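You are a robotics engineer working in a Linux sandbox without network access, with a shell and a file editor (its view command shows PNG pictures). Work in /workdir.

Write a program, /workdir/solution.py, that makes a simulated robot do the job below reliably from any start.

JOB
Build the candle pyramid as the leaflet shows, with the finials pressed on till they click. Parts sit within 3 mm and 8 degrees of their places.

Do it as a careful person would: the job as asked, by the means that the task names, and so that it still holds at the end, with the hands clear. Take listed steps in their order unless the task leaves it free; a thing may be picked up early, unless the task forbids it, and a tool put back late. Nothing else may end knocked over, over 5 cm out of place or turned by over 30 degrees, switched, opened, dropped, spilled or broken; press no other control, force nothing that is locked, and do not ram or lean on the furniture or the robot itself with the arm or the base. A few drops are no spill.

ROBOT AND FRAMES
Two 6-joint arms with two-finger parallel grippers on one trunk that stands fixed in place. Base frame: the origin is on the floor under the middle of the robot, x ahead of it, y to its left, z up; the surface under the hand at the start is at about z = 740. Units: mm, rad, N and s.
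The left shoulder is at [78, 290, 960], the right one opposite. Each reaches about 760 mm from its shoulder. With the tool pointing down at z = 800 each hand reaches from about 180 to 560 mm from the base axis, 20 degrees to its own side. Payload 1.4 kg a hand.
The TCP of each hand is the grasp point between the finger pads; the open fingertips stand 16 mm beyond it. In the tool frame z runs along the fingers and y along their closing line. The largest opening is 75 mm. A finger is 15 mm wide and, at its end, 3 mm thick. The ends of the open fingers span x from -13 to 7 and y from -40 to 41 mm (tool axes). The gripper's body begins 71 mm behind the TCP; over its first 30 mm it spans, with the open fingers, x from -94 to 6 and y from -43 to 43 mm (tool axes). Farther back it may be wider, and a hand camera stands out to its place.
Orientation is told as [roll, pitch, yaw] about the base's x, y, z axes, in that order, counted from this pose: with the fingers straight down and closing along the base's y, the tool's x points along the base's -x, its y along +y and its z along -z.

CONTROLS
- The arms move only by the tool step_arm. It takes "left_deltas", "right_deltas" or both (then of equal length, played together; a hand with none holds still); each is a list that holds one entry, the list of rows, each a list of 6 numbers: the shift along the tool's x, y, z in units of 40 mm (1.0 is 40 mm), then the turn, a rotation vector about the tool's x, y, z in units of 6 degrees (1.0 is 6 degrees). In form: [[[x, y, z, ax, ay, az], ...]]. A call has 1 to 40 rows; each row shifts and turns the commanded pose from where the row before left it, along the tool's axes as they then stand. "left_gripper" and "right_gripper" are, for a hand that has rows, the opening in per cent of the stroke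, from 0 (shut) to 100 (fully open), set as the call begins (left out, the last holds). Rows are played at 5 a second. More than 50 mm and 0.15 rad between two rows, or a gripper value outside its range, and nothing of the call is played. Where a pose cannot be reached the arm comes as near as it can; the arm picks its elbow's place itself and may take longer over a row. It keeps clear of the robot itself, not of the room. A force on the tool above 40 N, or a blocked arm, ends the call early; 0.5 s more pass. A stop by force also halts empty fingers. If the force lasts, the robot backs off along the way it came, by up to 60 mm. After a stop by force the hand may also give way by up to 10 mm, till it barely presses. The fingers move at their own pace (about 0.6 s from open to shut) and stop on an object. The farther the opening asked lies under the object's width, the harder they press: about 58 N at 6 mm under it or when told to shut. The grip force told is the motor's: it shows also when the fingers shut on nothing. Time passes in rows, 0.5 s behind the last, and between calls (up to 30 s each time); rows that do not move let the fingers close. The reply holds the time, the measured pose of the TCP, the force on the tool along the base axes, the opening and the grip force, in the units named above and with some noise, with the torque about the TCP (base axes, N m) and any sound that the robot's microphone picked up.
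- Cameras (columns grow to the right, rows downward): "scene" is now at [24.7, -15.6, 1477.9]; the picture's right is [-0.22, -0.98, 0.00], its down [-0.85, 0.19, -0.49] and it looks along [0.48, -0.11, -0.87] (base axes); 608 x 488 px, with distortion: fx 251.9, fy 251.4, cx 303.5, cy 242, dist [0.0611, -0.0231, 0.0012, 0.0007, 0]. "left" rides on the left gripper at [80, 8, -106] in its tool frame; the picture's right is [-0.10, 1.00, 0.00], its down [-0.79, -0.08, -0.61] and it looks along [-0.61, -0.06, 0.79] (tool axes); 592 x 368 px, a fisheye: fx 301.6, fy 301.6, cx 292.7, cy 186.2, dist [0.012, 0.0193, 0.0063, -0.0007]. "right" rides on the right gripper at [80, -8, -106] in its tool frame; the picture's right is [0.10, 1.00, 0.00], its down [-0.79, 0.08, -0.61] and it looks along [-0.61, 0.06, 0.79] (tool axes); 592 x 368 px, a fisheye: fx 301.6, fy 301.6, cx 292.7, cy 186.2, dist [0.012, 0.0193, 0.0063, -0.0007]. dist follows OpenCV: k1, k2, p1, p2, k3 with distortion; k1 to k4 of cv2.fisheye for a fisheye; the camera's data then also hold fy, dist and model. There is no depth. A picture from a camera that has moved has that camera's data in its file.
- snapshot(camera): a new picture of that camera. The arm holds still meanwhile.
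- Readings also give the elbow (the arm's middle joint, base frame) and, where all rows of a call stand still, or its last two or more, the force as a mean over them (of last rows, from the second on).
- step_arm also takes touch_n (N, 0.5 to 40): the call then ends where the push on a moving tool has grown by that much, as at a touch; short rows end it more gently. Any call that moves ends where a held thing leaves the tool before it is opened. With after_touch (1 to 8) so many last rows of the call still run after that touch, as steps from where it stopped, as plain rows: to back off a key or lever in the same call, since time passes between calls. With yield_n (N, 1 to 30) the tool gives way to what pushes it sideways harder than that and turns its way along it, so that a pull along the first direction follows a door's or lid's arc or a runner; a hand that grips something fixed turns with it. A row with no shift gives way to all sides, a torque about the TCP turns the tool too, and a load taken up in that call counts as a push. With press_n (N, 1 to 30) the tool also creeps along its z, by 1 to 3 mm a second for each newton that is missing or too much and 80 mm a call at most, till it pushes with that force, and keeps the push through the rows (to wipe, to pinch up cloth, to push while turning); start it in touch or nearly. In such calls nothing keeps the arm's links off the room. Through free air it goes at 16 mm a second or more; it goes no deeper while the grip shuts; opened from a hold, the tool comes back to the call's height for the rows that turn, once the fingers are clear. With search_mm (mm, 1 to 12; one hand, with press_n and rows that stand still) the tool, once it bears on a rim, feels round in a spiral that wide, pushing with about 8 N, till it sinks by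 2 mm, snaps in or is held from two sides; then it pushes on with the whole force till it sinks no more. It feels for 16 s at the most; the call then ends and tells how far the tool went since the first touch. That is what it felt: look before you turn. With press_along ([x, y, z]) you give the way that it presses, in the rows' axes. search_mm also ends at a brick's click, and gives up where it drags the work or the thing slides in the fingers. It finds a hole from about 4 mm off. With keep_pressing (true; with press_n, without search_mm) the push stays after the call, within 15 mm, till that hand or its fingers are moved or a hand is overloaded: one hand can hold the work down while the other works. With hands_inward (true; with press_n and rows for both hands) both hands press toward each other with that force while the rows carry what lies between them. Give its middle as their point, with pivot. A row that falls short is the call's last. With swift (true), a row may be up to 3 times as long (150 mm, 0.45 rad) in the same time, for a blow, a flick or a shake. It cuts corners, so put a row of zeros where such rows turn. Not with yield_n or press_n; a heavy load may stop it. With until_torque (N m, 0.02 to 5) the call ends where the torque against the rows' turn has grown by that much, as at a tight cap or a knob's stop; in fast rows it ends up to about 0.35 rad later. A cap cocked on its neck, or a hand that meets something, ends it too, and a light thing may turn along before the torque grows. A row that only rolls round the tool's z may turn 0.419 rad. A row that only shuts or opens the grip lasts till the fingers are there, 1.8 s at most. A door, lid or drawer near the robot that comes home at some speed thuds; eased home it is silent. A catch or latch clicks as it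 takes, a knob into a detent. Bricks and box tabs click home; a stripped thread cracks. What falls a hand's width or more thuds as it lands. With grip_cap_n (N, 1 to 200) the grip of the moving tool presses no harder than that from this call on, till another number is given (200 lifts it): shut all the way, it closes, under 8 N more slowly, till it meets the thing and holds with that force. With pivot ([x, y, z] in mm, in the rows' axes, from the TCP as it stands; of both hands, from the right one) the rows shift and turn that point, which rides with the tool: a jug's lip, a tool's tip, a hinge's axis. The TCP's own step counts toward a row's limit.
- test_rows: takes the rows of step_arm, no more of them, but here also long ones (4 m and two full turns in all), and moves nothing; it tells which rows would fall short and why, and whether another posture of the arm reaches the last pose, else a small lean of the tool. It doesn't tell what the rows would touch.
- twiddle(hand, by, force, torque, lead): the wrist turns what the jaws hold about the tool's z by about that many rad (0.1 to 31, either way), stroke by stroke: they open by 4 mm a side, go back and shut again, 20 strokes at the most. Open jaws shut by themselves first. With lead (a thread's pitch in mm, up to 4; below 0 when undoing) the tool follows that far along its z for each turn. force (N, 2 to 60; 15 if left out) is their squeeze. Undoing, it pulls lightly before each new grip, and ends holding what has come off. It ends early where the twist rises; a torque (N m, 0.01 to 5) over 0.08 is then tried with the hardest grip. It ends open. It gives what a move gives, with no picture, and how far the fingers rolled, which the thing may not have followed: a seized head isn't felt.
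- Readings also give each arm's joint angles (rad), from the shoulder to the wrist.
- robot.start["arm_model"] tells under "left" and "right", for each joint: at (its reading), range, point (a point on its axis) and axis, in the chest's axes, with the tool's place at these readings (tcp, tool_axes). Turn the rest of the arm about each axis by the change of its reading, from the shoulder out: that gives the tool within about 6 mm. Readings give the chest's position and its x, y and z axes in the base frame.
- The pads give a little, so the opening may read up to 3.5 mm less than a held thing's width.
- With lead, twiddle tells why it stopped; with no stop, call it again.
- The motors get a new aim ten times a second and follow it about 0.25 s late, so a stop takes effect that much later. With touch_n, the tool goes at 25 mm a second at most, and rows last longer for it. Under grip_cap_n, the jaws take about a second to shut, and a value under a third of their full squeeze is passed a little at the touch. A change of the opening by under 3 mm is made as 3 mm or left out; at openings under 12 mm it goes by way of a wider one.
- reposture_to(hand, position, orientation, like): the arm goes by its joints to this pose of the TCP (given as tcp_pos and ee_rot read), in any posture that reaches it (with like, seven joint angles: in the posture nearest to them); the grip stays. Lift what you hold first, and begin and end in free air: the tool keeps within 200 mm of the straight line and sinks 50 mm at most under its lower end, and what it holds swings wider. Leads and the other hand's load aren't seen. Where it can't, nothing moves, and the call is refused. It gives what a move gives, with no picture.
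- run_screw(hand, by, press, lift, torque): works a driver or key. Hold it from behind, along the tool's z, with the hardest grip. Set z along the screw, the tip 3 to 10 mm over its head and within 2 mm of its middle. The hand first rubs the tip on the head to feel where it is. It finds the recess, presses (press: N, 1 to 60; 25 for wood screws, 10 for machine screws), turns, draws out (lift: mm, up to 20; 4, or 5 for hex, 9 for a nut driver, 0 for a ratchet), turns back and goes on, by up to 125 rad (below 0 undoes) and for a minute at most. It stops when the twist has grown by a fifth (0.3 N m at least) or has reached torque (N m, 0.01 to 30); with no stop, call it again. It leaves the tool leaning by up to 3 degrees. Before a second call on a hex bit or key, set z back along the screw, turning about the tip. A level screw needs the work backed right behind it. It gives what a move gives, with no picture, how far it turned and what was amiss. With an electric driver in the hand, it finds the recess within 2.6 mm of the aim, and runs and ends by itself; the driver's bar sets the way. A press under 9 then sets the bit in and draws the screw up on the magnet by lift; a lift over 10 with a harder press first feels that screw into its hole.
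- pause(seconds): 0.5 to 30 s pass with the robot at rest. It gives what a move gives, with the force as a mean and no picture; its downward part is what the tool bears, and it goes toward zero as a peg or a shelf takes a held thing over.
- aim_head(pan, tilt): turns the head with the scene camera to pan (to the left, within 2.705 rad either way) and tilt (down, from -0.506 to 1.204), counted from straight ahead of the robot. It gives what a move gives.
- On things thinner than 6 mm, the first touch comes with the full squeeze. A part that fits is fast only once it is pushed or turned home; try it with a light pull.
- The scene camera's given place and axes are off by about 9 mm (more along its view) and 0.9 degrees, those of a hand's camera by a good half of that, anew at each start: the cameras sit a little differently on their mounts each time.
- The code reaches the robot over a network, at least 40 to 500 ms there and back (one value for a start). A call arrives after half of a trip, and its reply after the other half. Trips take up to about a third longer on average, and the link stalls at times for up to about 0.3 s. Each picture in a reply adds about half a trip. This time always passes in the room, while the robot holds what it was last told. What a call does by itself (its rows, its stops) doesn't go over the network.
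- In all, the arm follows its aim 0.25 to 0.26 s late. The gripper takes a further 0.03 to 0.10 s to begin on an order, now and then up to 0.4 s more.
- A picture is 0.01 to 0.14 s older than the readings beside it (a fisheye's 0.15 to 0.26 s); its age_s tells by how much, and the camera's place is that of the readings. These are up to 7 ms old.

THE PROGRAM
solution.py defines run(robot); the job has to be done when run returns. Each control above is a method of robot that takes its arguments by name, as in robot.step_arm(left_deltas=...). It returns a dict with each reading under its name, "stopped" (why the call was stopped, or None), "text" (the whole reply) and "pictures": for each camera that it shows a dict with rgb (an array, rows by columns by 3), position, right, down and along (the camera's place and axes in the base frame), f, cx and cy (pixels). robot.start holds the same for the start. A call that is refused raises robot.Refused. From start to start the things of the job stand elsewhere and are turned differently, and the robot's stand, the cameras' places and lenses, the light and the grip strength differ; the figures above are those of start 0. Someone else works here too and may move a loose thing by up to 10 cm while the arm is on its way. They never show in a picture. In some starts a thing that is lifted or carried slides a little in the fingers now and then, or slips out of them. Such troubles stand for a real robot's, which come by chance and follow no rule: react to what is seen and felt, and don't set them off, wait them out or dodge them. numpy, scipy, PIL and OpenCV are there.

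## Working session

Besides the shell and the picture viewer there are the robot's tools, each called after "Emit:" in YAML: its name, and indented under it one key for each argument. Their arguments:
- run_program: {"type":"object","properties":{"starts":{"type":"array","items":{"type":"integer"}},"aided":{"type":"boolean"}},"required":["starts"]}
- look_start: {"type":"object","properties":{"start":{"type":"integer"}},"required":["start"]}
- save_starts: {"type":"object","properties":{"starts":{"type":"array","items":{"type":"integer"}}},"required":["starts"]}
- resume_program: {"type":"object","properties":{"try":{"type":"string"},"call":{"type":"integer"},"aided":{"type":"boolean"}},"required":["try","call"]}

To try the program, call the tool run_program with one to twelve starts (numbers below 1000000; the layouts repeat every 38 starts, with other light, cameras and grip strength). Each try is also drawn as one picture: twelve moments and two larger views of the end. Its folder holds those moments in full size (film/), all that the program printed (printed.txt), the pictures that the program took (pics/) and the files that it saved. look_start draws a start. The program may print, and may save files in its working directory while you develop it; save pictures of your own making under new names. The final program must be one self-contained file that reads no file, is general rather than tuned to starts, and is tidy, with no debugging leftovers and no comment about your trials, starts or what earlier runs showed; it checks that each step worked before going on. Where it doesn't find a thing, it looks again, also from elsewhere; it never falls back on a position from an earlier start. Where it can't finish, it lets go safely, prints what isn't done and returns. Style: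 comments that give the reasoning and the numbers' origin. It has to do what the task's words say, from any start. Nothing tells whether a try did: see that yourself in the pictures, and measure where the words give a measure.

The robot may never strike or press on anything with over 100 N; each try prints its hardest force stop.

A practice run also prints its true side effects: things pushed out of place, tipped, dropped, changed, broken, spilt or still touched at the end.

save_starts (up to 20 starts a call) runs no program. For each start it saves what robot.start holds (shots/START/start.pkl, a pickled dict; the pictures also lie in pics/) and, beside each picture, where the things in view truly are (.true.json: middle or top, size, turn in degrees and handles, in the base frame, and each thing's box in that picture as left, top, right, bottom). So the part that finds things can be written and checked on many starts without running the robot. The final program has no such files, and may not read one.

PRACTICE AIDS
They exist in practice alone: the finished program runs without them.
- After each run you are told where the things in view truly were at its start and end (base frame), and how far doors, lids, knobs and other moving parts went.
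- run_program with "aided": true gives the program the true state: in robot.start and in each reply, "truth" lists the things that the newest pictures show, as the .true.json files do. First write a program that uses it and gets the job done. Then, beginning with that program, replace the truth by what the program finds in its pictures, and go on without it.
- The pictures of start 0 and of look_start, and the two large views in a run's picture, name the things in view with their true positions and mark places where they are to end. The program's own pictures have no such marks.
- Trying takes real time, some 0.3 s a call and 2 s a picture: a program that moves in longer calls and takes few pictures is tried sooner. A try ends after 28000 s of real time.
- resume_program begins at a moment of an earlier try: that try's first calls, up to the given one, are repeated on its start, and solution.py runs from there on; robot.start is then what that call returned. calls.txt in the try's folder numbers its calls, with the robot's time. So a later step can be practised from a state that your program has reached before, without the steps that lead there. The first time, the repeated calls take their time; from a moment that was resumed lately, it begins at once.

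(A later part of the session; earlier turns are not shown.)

View /workdir/runs/040_start27/film.png

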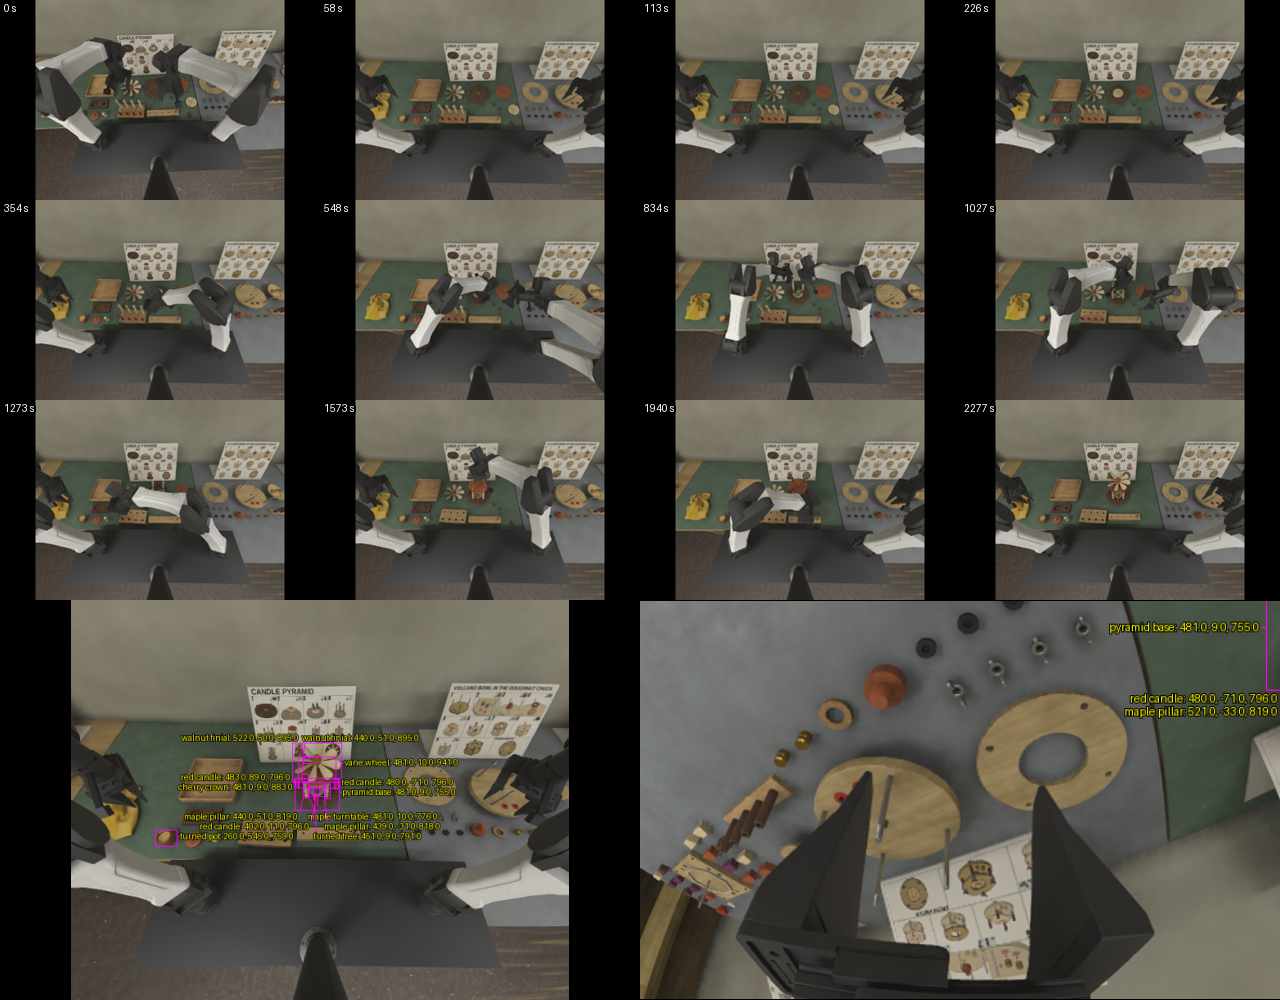

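Emit:
run_program:
  starts: [11,24,33,30,37,46,48,55,57,44,77,63]
  aided: true

```text
start 11: the program ran to its end; ended at 3457 s after 1583 calls; force stops 0; side effects: none; picture: runs/041_start11/film.png
truly, at the start (base frame, mm): pyramid base middle [595.0, 10.0, 755.0], turned -90.0 degrees; maple turntable middle [495.0, -251.0, 753.0], turned -82.0 degrees; cherry crown middle [692.0, -204.0, 752.0], turned -88.0 degrees; fan shaft middle [408.0, -134.0, 825.0], turned -90.0 degrees; vane wheel middle [655.0, 226.0, 763.0], turned -97.0 degrees; maple pillar middle [443.0, 303.0, 822.0], turned -83.0 degrees; turned tree middle [366.0, -66.0, 767.0], turned 0.0 degrees; red candle middle [390.0, 297.0, 780.0], turned -83.0 degrees; maple pillar middle [449.0, 255.0, 822.0], turned -83.0 degrees; turned tree middle [723.0, 39.0, 767.0], turned 32.0 degrees; red candle middle [395.0, 249.0, 780.0], turned -83.0 degrees; maple pillar middle [454.0, 207.0, 822.0], turned -83.0 degrees; turned tree middle [359.0, -303.0, 767.0], turned 161.0 degrees; red candle middle [401.0, 201.0, 780.0], turned -83.0 degrees; maple pillar middle [460.0, 160.0, 822.0], turned -83.0 degrees; turned tree middle [609.0, -309.0, 767.0], turned 32.0 degrees
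truly, at the end (base frame, mm): pyramid base middle [559.0, -9.0, 755.0], turned -49.0 degrees; maple turntable middle [559.0, -9.0, 776.0], turned -50.0 degrees; cherry crown middle [558.0, -9.0, 882.0], turned -48.0 degrees; fan shaft middle [559.0, -9.0, 851.0], turned -67.0 degrees; vane wheel middle [558.0, -10.0, 941.0], turned -123.0 degrees; maple pillar middle [562.0, 49.0, 818.0], turned -109.0 degrees; turned tree middle [578.0, -31.0, 791.0], turned -20.0 degrees; red candle middle [506.0, 51.0, 796.0], turned -101.0 degrees; maple pillar middle [555.0, -67.0, 818.0], turned -120.0 degrees; turned tree middle [536.0, -28.0, 791.0], turned 36.0 degrees; red candle middle [499.0, -62.0, 796.0], turned -131.0 degrees; maple pillar middle [501.0, -5.0, 818.0], turned -105.0 degrees; turned tree middle [539.0, 14.0, 791.0], turned -179.0 degrees; red candle middle [612.0, -69.0, 796.0], turned -72.0 degrees; maple pillar middle [616.0, -12.0, 818.0], turned -105.0 degrees; walnut finial middle [555.0, -67.0, 895.0], turned 173.0 degrees
Trouble: the right arm does not get to where it is sent.

start 24: the program ran to its end; ended at 2246 s after 982 calls; force stops 0; side effects: none; picture: runs/041_start24/film.png
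truly, at the start (base frame, mm): pyramid base middle [595.0, 110.0, 755.0], turned -90.0 degrees; maple turntable middle [491.0, -161.0, 753.0], turned 22.0 degrees; cherry crown middle [651.0, -127.0, 752.0], turned -17.0 degrees; fan shaft middle [415.0, -15.0, 825.0], turned -88.0 degrees; vane wheel middle [629.0, 317.0, 763.0], turned -91.0 degrees; maple pillar middle [491.0, 424.0, 822.0], turned -92.0 degrees; turned tree middle [365.0, 96.0, 767.0], turned -156.0 degrees; red candle middle [437.0, 426.0, 780.0], turned -92.0 degrees; maple pillar middle [490.0, 376.0, 822.0], turned -92.0 degrees; turned tree middle [356.0, 335.0, 767.0], turned -146.0 degrees; red candle middle [436.0, 378.0, 780.0], turned -92.0 degrees; maple pillar middle [488.0, 328.0, 822.0], turned -92.0 degrees; turned tree middle [355.0, 190.0, 767.0], turned -52.0 degrees; red candle middle [434.0, 330.0, 780.0], turned -92.0 degrees; maple pillar middle [487.0, 280.0, 822.0], turned -92.0 degrees; turned tree middle [539.0, -73.0, 767.0], turned -79.0 degrees
truly, at the end (base frame, mm): pyramid base middle [569.0, 110.0, 755.0], turned -52.0 degrees; maple turntable middle [570.0, 110.0, 776.0], turned 37.0 degrees; cherry crown middle [651.0, -128.0, 752.0], turned -17.0 degrees; fan shaft middle [415.0, -15.0, 825.0], turned -88.0 degrees; vane wheel middle [629.0, 317.0, 763.0], turned -91.0 degrees; maple pillar middle [512.0, 118.0, 818.0], turned -133.0 degrees; turned tree middle [546.0, 92.0, 791.0], turned -131.0 degrees; red candle middle [633.0, 159.0, 796.0], turned 175.0 degrees; maple pillar middle [562.0, 53.0, 818.0], turned -125.0 degrees; turned tree middle [588.0, 86.0, 791.0], turned 152.0 degrees; red candle middle [506.0, 61.0, 796.0], turned -93.0 degrees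; maple pillar middle [576.0, 168.0, 818.0], turned -112.0 degrees; turned tree middle [552.0, 134.0, 791.0], turned -64.0 degrees; red candle middle [521.0, 174.0, 796.0], turned -114.0 degrees; maple pillar middle [627.0, 103.0, 818.0], turned -121.0 degrees; turned tree middle [593.0, 128.0, 791.0], turned -15.0 degrees
Trouble: the candle does not go in.
Trouble: no part for this step can be got at.
Trouble: no part for this step can be got at.
Trouble: no part for this step can be got at.
Trouble: no part for this step can be got at.
Trouble: no part for this step can be got at.
Trouble: no part for this step can be got at.
Trouble: no part for this step can be got at.

start 33: the program ran to its end; ended at 2638 s after 1280 calls; force stops 0; side effects: none; picture: runs/041_start33/film.png
truly, at the start (base frame, mm): pyramid base middle [580.0, 121.0, 755.0], turned -87.0 degrees; maple turntable middle [435.0, -111.0, 753.0], turned -94.0 degrees; cherry crown middle [580.0, -94.0, 752.0], turned -89.0 degrees; fan shaft middle [332.0, -42.0, 825.0], turned -93.0 degrees; vane wheel middle [580.0, 321.0, 763.0], turned 0.0 degrees; maple pillar middle [398.0, 408.0, 822.0], turned -86.0 degrees; turned tree middle [336.0, -96.0, 767.0], turned -144.0 degrees; red candle middle [344.0, 404.0, 780.0], turned -86.0 degrees; maple pillar middle [401.0, 360.0, 822.0], turned -86.0 degrees; turned tree middle [303.0, 115.0, 767.0], turned 144.0 degrees; red candle middle [347.0, 356.0, 780.0], turned -86.0 degrees; maple pillar middle [405.0, 313.0, 822.0], turned -86.0 degrees; turned tree middle [464.0, 354.0, 767.0], turned 112.0 degrees; red candle middle [351.0, 309.0, 780.0], turned -86.0 degrees; maple pillar middle [408.0, 265.0, 822.0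], turned -86.0 degrees; turned tree middle [329.0, -202.0, 767.0], turned 15.0 degrees
truly, at the end (base frame, mm): pyramid base middle [547.0, 119.0, 755.0], turned -72.0 degrees; maple turntable middle [546.0, 119.0, 776.0], turned -70.0 degrees; cherry crown middle [547.0, 120.0, 883.0], turned -72.0 degrees; vane wheel middle [546.0, 119.0, 941.0], turned -27.0 degrees; maple pillar middle [495.0, 146.0, 818.0], turned -132.0 degrees; turned tree middle [556.0, 91.0, 791.0], turned -131.0 degrees; turned tree middle [518.0, 109.0, 791.0], turned 146.0 degrees; red candle middle [522.0, 195.0, 796.0], turned -157.0 degrees; turned tree middle [536.0, 148.0, 791.0], turned -98.0 degrees; red candle middle [471.0, 95.0, 796.0], turned -137.0 degrees; maple pillar middle [520.0, 68.0, 818.0], turned -104.0 degrees; red candle middle [571.0, 43.0, 796.0], turned -87.0 degrees; walnut finial middle [520.0, 68.0, 895.0], turned 164.0 degrees; walnut finial middle [573.0, 171.0, 895.0], turned -163.0 degrees; walnut finial middle [495.0, 146.0, 895.0], turned 47.0 degrees; felt dauber middle [360.0, 478.0, 767.0], turned -90.0 degrees
Trouble: the left arm does not get to where it is sent.
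Trouble: the left arm does not get to where it is sent.

start 30: the program ran to its end; ended at 2051 s after 1108 calls; force stops 0; side effects: none; picture: runs/041_start30/film.png
truly, at the start (base frame, mm): pyramid base middle [450.0, 56.0, 755.0], turned -91.0 degrees; maple turntable middle [352.0, -203.0, 753.0], turned -93.0 degrees; cherry crown middle [573.0, -143.0, 752.0], turned -93.0 degrees; fan shaft middle [258.0, -67.0, 825.0], turned -90.0 degrees; vane wheel middle [430.0, 275.0, 763.0], turned -97.0 degrees; maple pillar middle [294.0, 356.0, 822.0], turned -91.0 degrees; turned tree middle [215.0, -35.0, 767.0], turned -12.0 degrees; red candle middle [240.0, 356.0, 780.0], turned -91.0 degrees; maple pillar middle [293.0, 308.0, 822.0], turned -91.0 degrees; turned tree middle [298.0, 64.0, 767.0], turned 153.0 degrees; red candle middle [239.0, 308.0, 780.0], turned -91.0 degrees; maple pillar middle [293.0, 260.0, 822.0], turned -91.0 degrees; turned tree middle [262.0, -215.0, 767.0], turned 177.0 degrees; red candle middle [239.0, 260.0, 780.0], turned -91.0 degrees; maple pillar middle [292.0, 212.0, 822.0], turned -91.0 degrees; turned tree middle [211.0, -256.0, 767.0], turned 120.0 degrees
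truly, at the end (base frame, mm): pyramid base middle [449.0, 55.0, 755.0], turned -92.0 degrees; maple turntable middle [448.0, 55.0, 776.0], turned -91.0 degrees; cherry crown middle [448.0, 56.0, 883.0], turned -92.0 degrees; vane wheel middle [447.0, 56.0, 941.0], turned -127.0 degrees; maple pillar middle [409.0, 97.0, 819.0], turned -157.0 degrees; turned tree middle [418.0, 56.0, 791.0], turned 162.0 degrees; red candle middle [452.0, 136.0, 796.0], turned -33.0 degrees; maple pillar middle [406.0, 15.0, 818.0], turned -156.0 degrees; red candle middle [369.0, 57.0, 796.0], turned -143.0 degrees; red candle middle [447.0, -24.0, 796.0], turned -110.0 degrees; walnut finial middle [408.0, 97.0, 895.0], turned -139.0 degrees; walnut finial middle [406.0, 15.0, 895.0], turned -170.0 degrees; walnut finial middle [491.0, 96.0, 895.0], turned -149.0 degrees; cherry jam plug middle [305.0, -550.0, 762.0], turned -90.0 degrees; felt dauber middle [260.0, 428.0, 767.0], turned -90.0 degrees; turned lid middle [258.0, 505.0, 756.0], turned -90.0 degrees

start 37: the program ran to its end; ended at 351 s after 126 calls; force stops 0; side effects: none; picture: runs/041_start37/film.png
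truly, at the start (base frame, mm): pyramid base middle [545.0, 110.0, 755.0], turned -90.0 degrees; maple turntable middle [474.0, -108.0, 753.0], turned -84.0 degrees; cherry crown middle [630.0, -118.0, 752.0], turned 2.0 degrees; fan shaft middle [358.0, -34.0, 825.0], turned -90.0 degrees; vane wheel middle [581.0, 330.0, 763.0], turned -100.0 degrees; maple pillar middle [434.0, 396.0, 822.0], turned -99.0 degrees; turned tree middle [301.0, 389.0, 767.0], turned -91.0 degrees; red candle middle [380.0, 404.0, 780.0], turned -99.0 degrees; maple pillar middle [427.0, 348.0, 822.0], turned -99.0 degrees; turned tree middle [309.0, 97.0, 767.0], turned -7.0 degrees; red candle middle [373.0, 356.0, 780.0], turned -99.0 degrees; maple pillar middle [419.0, 301.0, 822.0], turned -99.0 degrees; turned tree middle [405.0, 149.0, 767.0], turned -61.0 degrees; red candle middle [366.0, 309.0, 780.0], turned -99.0 degrees; maple pillar middle [412.0, 253.0, 822.0], turned -99.0 degrees; turned tree middle [307.0, 183.0, 767.0], turned -56.0 degrees
truly, at the end (base frame, mm): pyramid base middle [545.0, 110.0, 755.0], turned -90.0 degrees; maple turntable middle [545.0, 110.0, 776.0], turned -90.0 degrees; cherry crown middle [630.0, -118.0, 752.0], turned 2.0 degrees; fan shaft middle [358.0, -34.0, 825.0], turned -90.0 degrees; vane wheel middle [581.0, 330.0, 763.0], turned -100.0 degrees; maple pillar middle [434.0, 396.0, 822.0], turned -99.0 degrees; turned tree middle [301.0, 389.0, 767.0], turned -91.0 degrees; red candle middle [380.0, 404.0, 780.0], turned -99.0 degrees; maple pillar middle [427.0, 348.0, 822.0], turned -99.0 degrees; turned tree middle [309.0, 97.0, 767.0], turned -7.0 degrees; red candle middle [373.0, 356.0, 780.0], turned -99.0 degrees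; maple pillar middle [419.0, 301.0, 822.0], turned -99.0 degrees; turned tree middle [405.0, 149.0, 767.0], turned -61.0 degrees; red candle middle [366.0, 309.0, 780.0], turned -99.0 degrees; maple pillar middle [412.0, 253.0, 822.0], turned -99.0 degrees; turned tree middle [307.0, 183.0, 767.0], turned -56.0 degrees
Trouble: no part for this step can be got at.
Trouble: no part for this step can be got at.
Trouble: no part for this step can be got at.
Trouble: no part for this step can be got at.
Trouble: no part for this step can be got at.
Trouble: no part for this step can be got at.
Trouble: no part for this step can be got at.
Trouble: no part for this step can be got at.

start 46: the program ran to its end; ended at 2928 s after 1224 calls; force stops 0; side effects: none; picture: runs/041_start46/film.png
truly, at the start (base frame, mm): pyramid base middle [545.0, 10.0, 755.0], turned -90.0 degrees; maple turntable middle [481.0, -190.0, 753.0], turned -85.0 degrees; cherry crown middle [634.0, -235.0, 752.0], turned -109.0 degrees; fan shaft middle [358.0, -134.0, 825.0], turned -90.0 degrees; vane wheel middle [622.0, 227.0, 763.0], turned -95.0 degrees; maple pillar middle [408.0, 320.0, 822.0], turned -93.0 degrees; turned tree middle [307.0, -22.0, 767.0], turned 74.0 degrees; red candle middle [354.0, 322.0, 780.0], turned -93.0 degrees; maple pillar middle [406.0, 272.0, 822.0], turned -93.0 degrees; turned tree middle [417.0, -101.0, 767.0], turned 111.0 degrees; red candle middle [352.0, 275.0, 780.0], turned -93.0 degrees; maple pillar middle [403.0, 224.0, 822.0], turned -93.0 degrees; turned tree middle [321.0, -89.0, 767.0], turned -30.0 degrees; red candle middle [349.0, 227.0, 780.0], turned -93.0 degrees; maple pillar middle [401.0,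 176.0, 822.0], turned -93.0 degrees; turned tree middle [371.0, -307.0, 767.0], turned -177.0 degrees
truly, at the end (base frame, mm): pyramid base middle [515.0, -8.0, 755.0], turned -59.0 degrees; maple turntable middle [514.0, -8.0, 776.0], turned -61.0 degrees; cherry crown middle [515.0, -8.0, 882.0], turned -59.0 degrees; fan shaft middle [358.0, -134.0, 825.0], turned -90.0 degrees; vane wheel middle [622.0, 227.0, 763.0], turned -95.0 degrees; maple pillar middle [458.0, 6.0, 818.0], turned -138.0 degrees; turned tree middle [500.0, 19.0, 791.0], turned 71.0 degrees; red candle middle [583.0, 34.0, 796.0], turned -133.0 degrees; maple pillar middle [500.0, -64.0, 818.0], turned -123.0 degrees; turned tree middle [529.0, -34.0, 791.0], turned 141.0 degrees; red candle middle [446.0, -49.0, 796.0], turned -52.0 degrees; maple pillar middle [571.0, -21.0, 818.0], turned -121.0 degrees; turned tree middle [488.0, -22.0, 791.0], turned 12.0 degrees; red candle middle [473.0, 61.0, 796.0], turned -72.0 degrees; maple pillar middle [528.0, 49.0, 818.0], turned -102.0 degrees; turned tree middle [540.0, 7.0, 791.0], turned -147.0 degrees
Trouble: the left arm stopped: stopped in row 5 (left hand): the held thing left the tool; the commanded pose is now the measured one.
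Trouble: the finial has left the fingers.
Trouble: the finial lies otherwise than it seemed.
Trouble: the right arm stopped: a row fell short.
Trouble: the finial is not between the fingers.
Trouble: the finial does not go in.
Trouble: the finial has slid in the fingers.
Trouble: there is no place for the part as it is held.
Trouble: the finial lies otherwise than it seemed.

start 48: the program ran to its end; ended at 1178 s after 608 calls; force stops 0; side effects: none; picture: runs/041_start48/film.png
truly, at the start (base frame, mm): pyramid base middle [445.0, 10.0, 755.0], turned -90.0 degrees; maple turntable middle [366.0, -201.0, 753.0], turned -82.0 degrees; cherry crown middle [518.0, -202.0, 752.0], turned -105.0 degrees; fan shaft middle [258.0, -134.0, 825.0], turned -90.0 degrees; vane wheel middle [480.0, 217.0, 763.0], turned -175.0 degrees; maple pillar middle [312.0, 277.0, 822.0], turned -90.0 degrees; turned tree middle [203.0, 185.0, 767.0], turned -162.0 degrees; red candle middle [258.0, 277.0, 780.0], turned -90.0 degrees; maple pillar middle [312.0, 229.0, 822.0], turned -90.0 degrees; turned tree middle [201.0, -294.0, 767.0], turned 13.0 degrees; red candle middle [258.0, 229.0, 780.0], turned -90.0 degrees; maple pillar middle [312.0, 181.0, 822.0], turned -90.0 degrees; turned tree middle [320.0, 10.0, 767.0], turned -176.0 degrees; red candle middle [258.0, 181.0, 780.0], turned -90.0 degrees; maple pillar middle [312.0, 133.0, 822.0], turned -90.0 degrees; turned tree middle [299.0, -118.0, 767.0], turned -137.0 degrees
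truly, at the end (base frame, mm): pyramid base middle [445.0, 10.0, 755.0], turned -90.0 degrees; maple turntable middle [445.0, 10.0, 776.0], turned -105.0 degrees; cherry crown middle [518.0, -202.0, 752.0], turned -105.0 degrees; fan shaft middle [258.0, -134.0, 825.0], turned -90.0 degrees; vane wheel middle [480.0, 217.0, 763.0], turned -175.0 degrees; maple pillar middle [312.0, 277.0, 822.0], turned -90.0 degrees; turned tree middle [203.0, 185.0, 767.0], turned -162.0 degrees; red candle middle [258.0, 277.0, 780.0], turned -90.0 degrees; maple pillar middle [312.0, 229.0, 822.0], turned -90.0 degrees; turned tree middle [437.0, -19.0, 791.0], turned -113.0 degrees; red candle middle [258.0, 229.0, 780.0], turned -90.0 degrees; maple pillar middle [312.0, 181.0, 822.0], turned -90.0 degrees; turned tree middle [474.0, 2.0, 791.0], turned -142.0 degrees; red candle middle [258.0, 181.0, 780.0], turned -90.0 degrees; maple pillar middle [312.0, 133.0, 822.0], turned -90.0 degrees; turned tree middle [453.0, 39.0, 791.0], turned 83.0 degrees
Trouble: the tree does not go in.
Trouble: the tree lies otherwise than it seemed.
Trouble: the tree is not between the fingers.
Trouble: the tree does not go in.
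Trouble: the tree does not go in.
Trouble: the tree is not where it was seen.
Trouble: the tree lies otherwise than it seemed.
Trouble: no part for this step can be got at.

start 55: the program ran to its end; ended at 2195 s after 1125 calls; force stops 0; side effects: none; picture: runs/041_start55/film.png
truly, at the start (base frame, mm): pyramid base middle [449.0, -31.0, 755.0], turned -92.0 degrees; maple turntable middle [312.0, -292.0, 753.0], turned 178.0 degrees; cherry crown middle [489.0, -253.0, 752.0], turned -91.0 degrees; fan shaft middle [258.0, -184.0, 825.0], turned -90.0 degrees; vane wheel middle [444.0, 175.0, 763.0], turned -93.0 degrees; maple pillar middle [311.0, 220.0, 822.0], turned -90.0 degrees; turned tree middle [293.0, 20.0, 767.0], turned 127.0 degrees; red candle middle [257.0, 220.0, 780.0], turned -90.0 degrees; maple pillar middle [311.0, 172.0, 822.0], turned -90.0 degrees; turned tree middle [307.0, 292.0, 767.0], turned 124.0 degrees; red candle middle [257.0, 172.0, 780.0], turned -90.0 degrees; maple pillar middle [311.0, 124.0, 822.0], turned -90.0 degrees; turned tree middle [205.0, 18.0, 767.0], turned 69.0 degrees; red candle middle [257.0, 124.0, 780.0], turned -90.0 degrees; maple pillar middle [310.0, 76.0, 822.0], turned -90.0 degrees; turned tree middle [297.0, -109.0, 767.0], turned 79.0 degrees
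truly, at the end (base frame, mm): pyramid base middle [447.0, -33.0, 755.0], turned -92.0 degrees; maple turntable middle [447.0, -33.0, 776.0], turned 176.0 degrees; cherry crown middle [447.0, -32.0, 883.0], turned -92.0 degrees; fan shaft middle [447.0, -33.0, 851.0], turned -55.0 degrees; vane wheel middle [448.0, -32.0, 941.0], turned -122.0 degrees; maple pillar middle [404.0, -72.0, 818.0], turned -106.0 degrees; turned tree middle [417.0, -31.0, 791.0], turned 95.0 degrees; red candle middle [444.0, -113.0, 796.0], turned -142.0 degrees; maple pillar middle [408.0, 10.0, 819.0], turned -101.0 degrees; turned tree middle [476.0, -35.0, 791.0], turned -170.0 degrees; red candle middle [527.0, -36.0, 796.0], turned -142.0 degrees; maple pillar middle [486.0, -75.0, 818.0], turned -125.0 degrees; turned tree middle [445.0, -63.0, 791.0], turned 39.0 degrees; red candle middle [367.0, -29.0, 796.0], turned -142.0 degrees; red candle middle [451.0, 47.0, 796.0], turned -52.0 degrees; walnut finial middle [408.0, 10.0, 895.0], turned -131.0 degrees

start 57: the program ran to its end; ended at 2298 s after 1197 calls; force stops 0; side effects: none; picture: runs/041_start57/film.png
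truly, at the start (base frame, mm): pyramid base middle [492.0, 92.0, 755.0], turned -92.0 degrees; maple turntable middle [270.0, -167.0, 753.0], turned -147.0 degrees; cherry crown middle [574.0, -150.0, 752.0], turned 1.0 degrees; fan shaft middle [258.0, -34.0, 825.0], turned -90.0 degrees; vane wheel middle [523.0, 301.0, 763.0], turned -92.0 degrees; maple pillar middle [298.0, 411.0, 822.0], turned -84.0 degrees; turned tree middle [412.0, -37.0, 767.0], turned 44.0 degrees; red candle middle [245.0, 405.0, 780.0], turned -84.0 degrees; maple pillar middle [304.0, 363.0, 822.0], turned -84.0 degrees; turned tree middle [365.0, -28.0, 767.0], turned 76.0 degrees; red candle middle [250.0, 357.0, 780.0], turned -84.0 degrees; maple pillar middle [309.0, 315.0, 822.0], turned -84.0 degrees; turned tree middle [295.0, 71.0, 767.0], turned -176.0 degrees; red candle middle [255.0, 309.0, 780.0], turned -84.0 degrees; maple pillar middle [314.0, 267.0, 822.0], turned -84.0 degrees; turned tree middle [301.0, 162.0, 767.0], turned -126.0 degrees
truly, at the end (base frame, mm): pyramid base middle [488.0, 89.0, 755.0], turned -94.0 degrees; maple turntable middle [488.0, 89.0, 776.0], turned -89.0 degrees; cherry crown middle [488.0, 89.0, 882.0], turned -3.0 degrees; vane wheel middle [488.0, 89.0, 941.0], turned -119.0 degrees; maple pillar middle [450.0, 133.0, 818.0], turned -127.0 degrees; red candle middle [493.0, 169.0, 796.0], turned -148.0 degrees; maple pillar middle [444.0, 51.0, 818.0], turned -109.0 degrees; red candle middle [407.0, 95.0, 796.0], turned 162.0 degrees; turned tree middle [458.0, 89.0, 791.0], turned 175.0 degrees; red candle middle [483.0, 10.0, 796.0], turned -116.0 degrees; walnut finial middle [532.0, 127.0, 895.0], turned -133.0 degrees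; walnut finial middle [444.0, 51.0, 895.0], turned 156.0 degrees; walnut finial middle [450.0, 133.0, 895.0], turned 97.0 degrees; cherry jam plug middle [305.0, -500.0, 762.0], turned -90.0 degrees; felt dauber middle [260.0, 478.0, 767.0], turned -90.0 degrees; rubber washer middle [295.0, -436.0, 744.0], turned -90.0 degrees
Trouble: the finial has slid in the fingers.
Trouble: there is no place for the part as it is held.
Trouble: there is no place for the part as it is held.
Trouble: the finial lies otherwise than it seemed.

start 44: the program ran to its end; ended at 2385 s after 1217 calls; force stops 0; side effects: none; picture: runs/041_start44/film.png
truly, at the start (base frame, mm): pyramid base middle [495.0, -40.0, 755.0], turned -90.0 degrees; maple turntable middle [336.0, -282.0, 753.0], turned -172.0 degrees; cherry crown middle [562.0, -255.0, 752.0], turned -88.0 degrees; fan shaft middle [308.0, -184.0, 825.0], turned -90.0 degrees; vane wheel middle [554.0, 176.0, 763.0], turned -91.0 degrees; maple pillar middle [359.0, 268.0, 822.0], turned -77.0 degrees; turned tree middle [364.0, -35.0, 767.0], turned -25.0 degrees; red candle middle [307.0, 256.0, 780.0], turned -77.0 degrees; maple pillar middle [370.0, 221.0, 822.0], turned -77.0 degrees; turned tree middle [258.0, 55.0, 767.0], turned -150.0 degrees; red candle middle [317.0, 209.0, 780.0], turned -77.0 degrees; maple pillar middle [381.0, 174.0, 822.0], turned -77.0 degrees; turned tree middle [359.0, -197.0, 767.0], turned -136.0 degrees; red candle middle [328.0, 162.0, 780.0], turned -77.0 degrees; maple pillar middle [391.0, 127.0, 822.0], turned -77.0 degrees; turned tree middle [630.0, -22.0, 767.0], turned 127.0 degrees
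truly, at the end (base frame, mm): pyramid base middle [492.0, -40.0, 755.0], turned -90.0 degrees; maple turntable middle [492.0, -41.0, 776.0], turned 180.0 degrees; cherry crown middle [493.0, -40.0, 883.0], turned -91.0 degrees; fan shaft middle [493.0, -41.0, 851.0], turned -93.0 degrees; vane wheel middle [492.0, -41.0, 941.0], turned -121.0 degrees; maple pillar middle [452.0, 1.0, 818.0], turned -112.0 degrees; turned tree middle [522.0, -41.0, 791.0], turned -47.0 degrees; red candle middle [412.0, -40.0, 796.0], turned -117.0 degrees; maple pillar middle [451.0, -81.0, 818.0], turned -101.0 degrees; turned tree middle [492.0, -11.0, 791.0], turned 170.0 degrees; red candle middle [492.0, -120.0, 796.0], turned -86.0 degrees; maple pillar middle [533.0, -82.0, 818.0], turned -104.0 degrees; turned tree middle [493.0, -71.0, 791.0], turned 115.0 degrees; red candle middle [493.0, 39.0, 796.0], turned -80.0 degrees; turned tree middle [462.0, -41.0, 791.0], turned 87.0 degrees; red candle middle [573.0, -41.0, 796.0], turned -96.0 degrees
Trouble: the finial has slid in the fingers.
Trouble: there is no place for the part as it is held.
Trouble: there is no place for the part as it is held.
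Trouble: the finial lies otherwise than it seemed.
Trouble: the right arm does not get to where it is sent.
Trouble: the right arm does not get to where it is sent.

start 77: the program ran to its end; ended at 2187 s after 1043 calls; force stops 0; side effects: none; picture: runs/041_start77/film.png
truly, at the start (base frame, mm): pyramid base middle [552.0, -26.0, 755.0], turned -90.0 degrees; maple turntable middle [474.0, -269.0, 753.0], turned 90.0 degrees; cherry crown middle [618.0, -219.0, 752.0], turned 85.0 degrees; fan shaft middle [377.0, -217.0, 825.0], turned -85.0 degrees; vane wheel middle [602.0, 182.0, 763.0], turned -94.0 degrees; maple pillar middle [394.0, 243.0, 822.0], turned -91.0 degrees; turned tree middle [683.0, -15.0, 767.0], turned 53.0 degrees; red candle middle [340.0, 245.0, 780.0], turned -91.0 degrees; maple pillar middle [393.0, 195.0, 822.0], turned -91.0 degrees; turned tree middle [350.0, -307.0, 767.0], turned -83.0 degrees; red candle middle [339.0, 197.0, 780.0], turned -91.0 degrees; maple pillar middle [392.0, 147.0, 822.0], turned -91.0 degrees; turned tree middle [318.0, -177.0, 767.0], turned 82.0 degrees; red candle middle [338.0, 149.0, 780.0], turned -91.0 degrees; maple pillar middle [391.0, 99.0, 822.0], turned -91.0 degrees; turned tree middle [584.0, -345.0, 767.0], turned -38.0 degrees
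truly, at the end (base frame, mm): pyramid base middle [550.0, -29.0, 755.0], turned -51.0 degrees; maple turntable middle [550.0, -29.0, 776.0], turned 131.0 degrees; cherry crown middle [550.0, -29.0, 882.0], turned 130.0 degrees; fan shaft middle [550.0, -29.0, 851.0], turned -67.0 degrees; vane wheel middle [550.0, -29.0, 941.0], turned -115.0 degrees; maple pillar middle [492.0, -24.0, 818.0], turned -111.0 degrees; turned tree middle [527.0, -49.0, 791.0], turned 46.0 degrees; maple pillar middle [555.0, 29.0, 818.0], turned -106.0 degrees; turned tree middle [530.0, -7.0, 791.0], turned -44.0 degrees; red candle middle [489.0, -80.0, 796.0], turned -121.0 degrees; maple pillar middle [545.0, -87.0, 818.0], turned -113.0 degrees; turned tree middle [569.0, -52.0, 791.0], turned 124.0 degrees; red candle middle [500.0, 33.0, 796.0], turned -64.0 degrees; maple pillar middle [608.0, -35.0, 818.0], turned -111.0 degrees; turned tree middle [573.0, -10.0, 791.0], turned 3.0 degrees; red candle middle [601.0, -91.0, 796.0], turned -81.0 degrees
Trouble: the base is not where it was expected.

start 63: the program ran to its end; ended at 2413 s after 1185 calls; force stops 0; side effects: none; picture: runs/041_start63/film.png
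truly, at the start (base frame, mm): pyramid base middle [608.0, 8.0, 755.0], turned -89.0 degrees; maple turntable middle [576.0, -257.0, 753.0], turned -95.0 degrees; cherry crown middle [742.0, -218.0, 752.0], turned 107.0 degrees; fan shaft middle [408.0, -134.0, 825.0], turned -90.0 degrees; vane wheel middle [641.0, 220.0, 763.0], turned -84.0 degrees; maple pillar middle [504.0, 294.0, 822.0], turned -90.0 degrees; turned tree middle [376.0, 339.0, 767.0], turned 140.0 degrees; red candle middle [450.0, 294.0, 780.0], turned -90.0 degrees; maple pillar middle [504.0, 246.0, 822.0], turned -90.0 degrees; turned tree middle [353.0, 93.0, 767.0], turned 10.0 degrees; red candle middle [450.0, 246.0, 780.0], turned -90.0 degrees; maple pillar middle [503.0, 198.0, 822.0], turned -90.0 degrees; turned tree middle [460.0, 0.0, 767.0], turned 121.0 degrees; red candle middle [449.0, 198.0, 780.0], turned -90.0 degrees; maple pillar middle [503.0, 150.0, 822.0], turned -90.0 degrees; turned tree middle [446.0, -43.0, 767.0], turned 52.0 degrees
truly, at the end (base frame, mm): pyramid base middle [578.0, -23.0, 755.0], turned -125.0 degrees; maple turntable middle [578.0, -23.0, 776.0], turned -33.0 degrees; cherry crown middle [578.0, -23.0, 883.0], turned 146.0 degrees; fan shaft middle [578.0, -23.0, 851.0], turned -46.0 degrees; vane wheel middle [578.0, -23.0, 941.0], turned -115.0 degrees; maple pillar middle [589.0, -80.0, 818.0], turned -124.0 degrees; turned tree middle [553.0, -7.0, 791.0], turned 95.0 degrees; red candle middle [512.0, 23.0, 796.0], turned -106.0 degrees; maple pillar middle [568.0, 34.0, 818.0], turned -108.0 degrees; turned tree middle [603.0, -39.0, 791.0], turned 27.0 degrees; red candle middle [533.0, -89.0, 796.0], turned -94.0 degrees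; maple pillar middle [521.0, -33.0, 819.0], turned -114.0 degrees; red candle middle [624.0, 43.0, 796.0], turned -135.0 degrees; maple pillar middle [635.0, -12.0, 819.0], turned -109.0 degrees; turned tree middle [562.0, -48.0, 791.0], turned 99.0 degrees; red candle middle [644.0, -68.0, 796.0], turned -52.0 degrees
Trouble: the right arm does not get to where it is sent.
```

```bash
cd /workdir && for s in 11 24 33 30 37 46 48 55 57 44 77 63; do echo "== $s: $(grep -c TROUBLE runs/041_start$s/log.txt) troubles; $(grep DONE runs/041_start$s/log.txt)"; done; cat lg.sh; cut -c1-200 runs/041_start37/log.txt | tail -60
```

```text
== 11: 1 troubles; 1583 DONE
== 24: 10 troubles;     try: b.build(); note('DONE')
== 33: 2 troubles; 1280 DONE
== 30: 0 troubles; 1108 DONE
== 37: 10 troubles;     try: b.build(); note('DONE')
== 46: 11 troubles;     try: b.build(); note('DONE')
== 48: 10 troubles;     try: b.build(); note('DONE')
== 55: 0 troubles; 1125 DONE
== 57: 4 troubles; 1197 DONE
== 44: 6 troubles; 1217 DONE
== 77: 1 troubles; 1043 DONE
== 63: 1 troubles; 1185 DONE
# lg.sh RUN [level] [from] [to]
f=$(ls -d /workdir/runs/$1 )/log.txt; L=${2:-1}
awk -v lo=${3:-0} -v hi=${4:-99999} -v L=$L '/^ *[0-9]+ /{n=$1; s=substr($0,6); match(s,/^ */); if(n>=lo&&n<=hi&&(RLENGTH<L|| (L>=2&&RLENGTH<=L))&&!(L<4&&$2=="settle")&&!(L<3&&$2=="look")) {gsub(/  +/," "); print substr($0,1,150)}; next} /^[A-Za-z<]/&&!/^Traceback/{print substr($0,1,150)}' $f
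 124   base move base [ 0. 85.  0.] 14.00 18.17 4.18
 124   base move base [  0. 115.   0.] 0.00 15.15 4.22
 124   base move base [  0. 115.   0.] 14.00 13.93 4.21
 124 CLEAR vane wheel [569. 338. 763.]
 124 TROUBLE no part for this step can be got at
 126   base move base [0. 0. 0.] 14.00 72.25 4.19
 126   base move base [-17.32  10.     0.  ] 0.00 71.66 4.18
 126   base move base [-10.    17.32   0.  ] 14.00 70.91 4.19
 126   base move base [-17.32  10.     0.  ] 14.00 70.65 4.19
 126   base move base [ 0. 60.  0.] 0.00 20.03 4.18
 126   base move base [ 0. 60.  0.] 14.00 18.53 4.18
 126   base move base [ 0. 85.  0.] 14.00 18.09 4.18
 126   base move base [  0. 115.   0.] 0.00 14.92 4.22
 126   base move base [  0. 115.   0.] 14.00 13.82 4.21
 126 CLEAR vane wheel [569. 338. 763.]
 126 TROUBLE no part for this step can be got at
 126   base move base [0. 0. 0.] 14.00 72.25 4.19
 126   base move base [-17.32  10.     0.  ] 0.00 71.66 4.18
 126   base move base [-10.    17.32   0.  ] 14.00 70.91 4.19
 126   base move base [-17.32  10.     0.  ] 14.00 70.65 4.19
 126   base move base [ 0. 60.  0.] 0.00 20.03 4.18
 126   base move base [ 0. 60.  0.] 14.00 18.53 4.18
 126   base move base [ 0. 85.  0.] 14.00 18.09 4.18
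 126   base move base [  0. 115.   0.] 0.00 14.92 4.22
 126   base move base [  0. 115.   0.] 14.00 13.82 4.21
 126 CLEAR vane wheel [569. 338. 763.]
 126 TROUBLE no part for this step can be got at
Traceback (most recent call last):
  File "solution.py", line 2207, in persist
    return self.advance(attempt < 5)
           ~~~~~~~~~~~~^^^^^^^^^^^^^
  File "solution.py", line 2169, in advance
    self.prepare(number)
    ~~~~~~~~~~~~^^^^^^^^
  File "solution.py", line 2181, in prepare
    self.set_base(number)
    ~~~~~~~~~~~~~^^^^^^^^
  File "solution.py", line 2273, in set_base
    self.move_aside(blocking[0], *carried([base], move[0]))
    ~~~~~~~~~~~~~~~^^^^^^^^^^^^^^^^^^^^^^^^^^^^^^^^^^^^^^^^
  File "solution.py", line 2397, in move_aside
    self.lift(self.fetch(*self.best_pick([part], stations)[1:]))
              ~~~~~~~~~~^^^^^^^^^^^^^^^^^^^^^^^^^^^^^^^^^^^^^^^
  File "solution.py", line 2527, in fetch
    raise Trouble("no part for this step can be got at")
<run_path>.Trouble: no part for this step can be got at
Traceback (most recent call last):
  File "solution.py", line 2639, in run
    try: b.build(); note('DONE')
         ~~~~~~~^^
  File "solution.py", line 2158, in build
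    if not self.persist():
           ~~~~~~~~~~~~^^
  File "solution.py", line 2210, in persist
    note("TROUBLE", trouble); trouble_hook(self)  #DEV
                              ~~~~~~~~~~~~^^^^^^
  File "solution.py", line 2636, in trouble_hook
    if os.path.exists('/workdir/tmp/stop_on_trouble') or TROUBLES[0]>7 or CLOCK[0].time>3300: traceback.print_exc(file=LOG); raise RuntimeError('stop')
                                                                                                                             ^^^^^^^^^^^^^^^^^^^^^^^^^^
RuntimeError: stop
```

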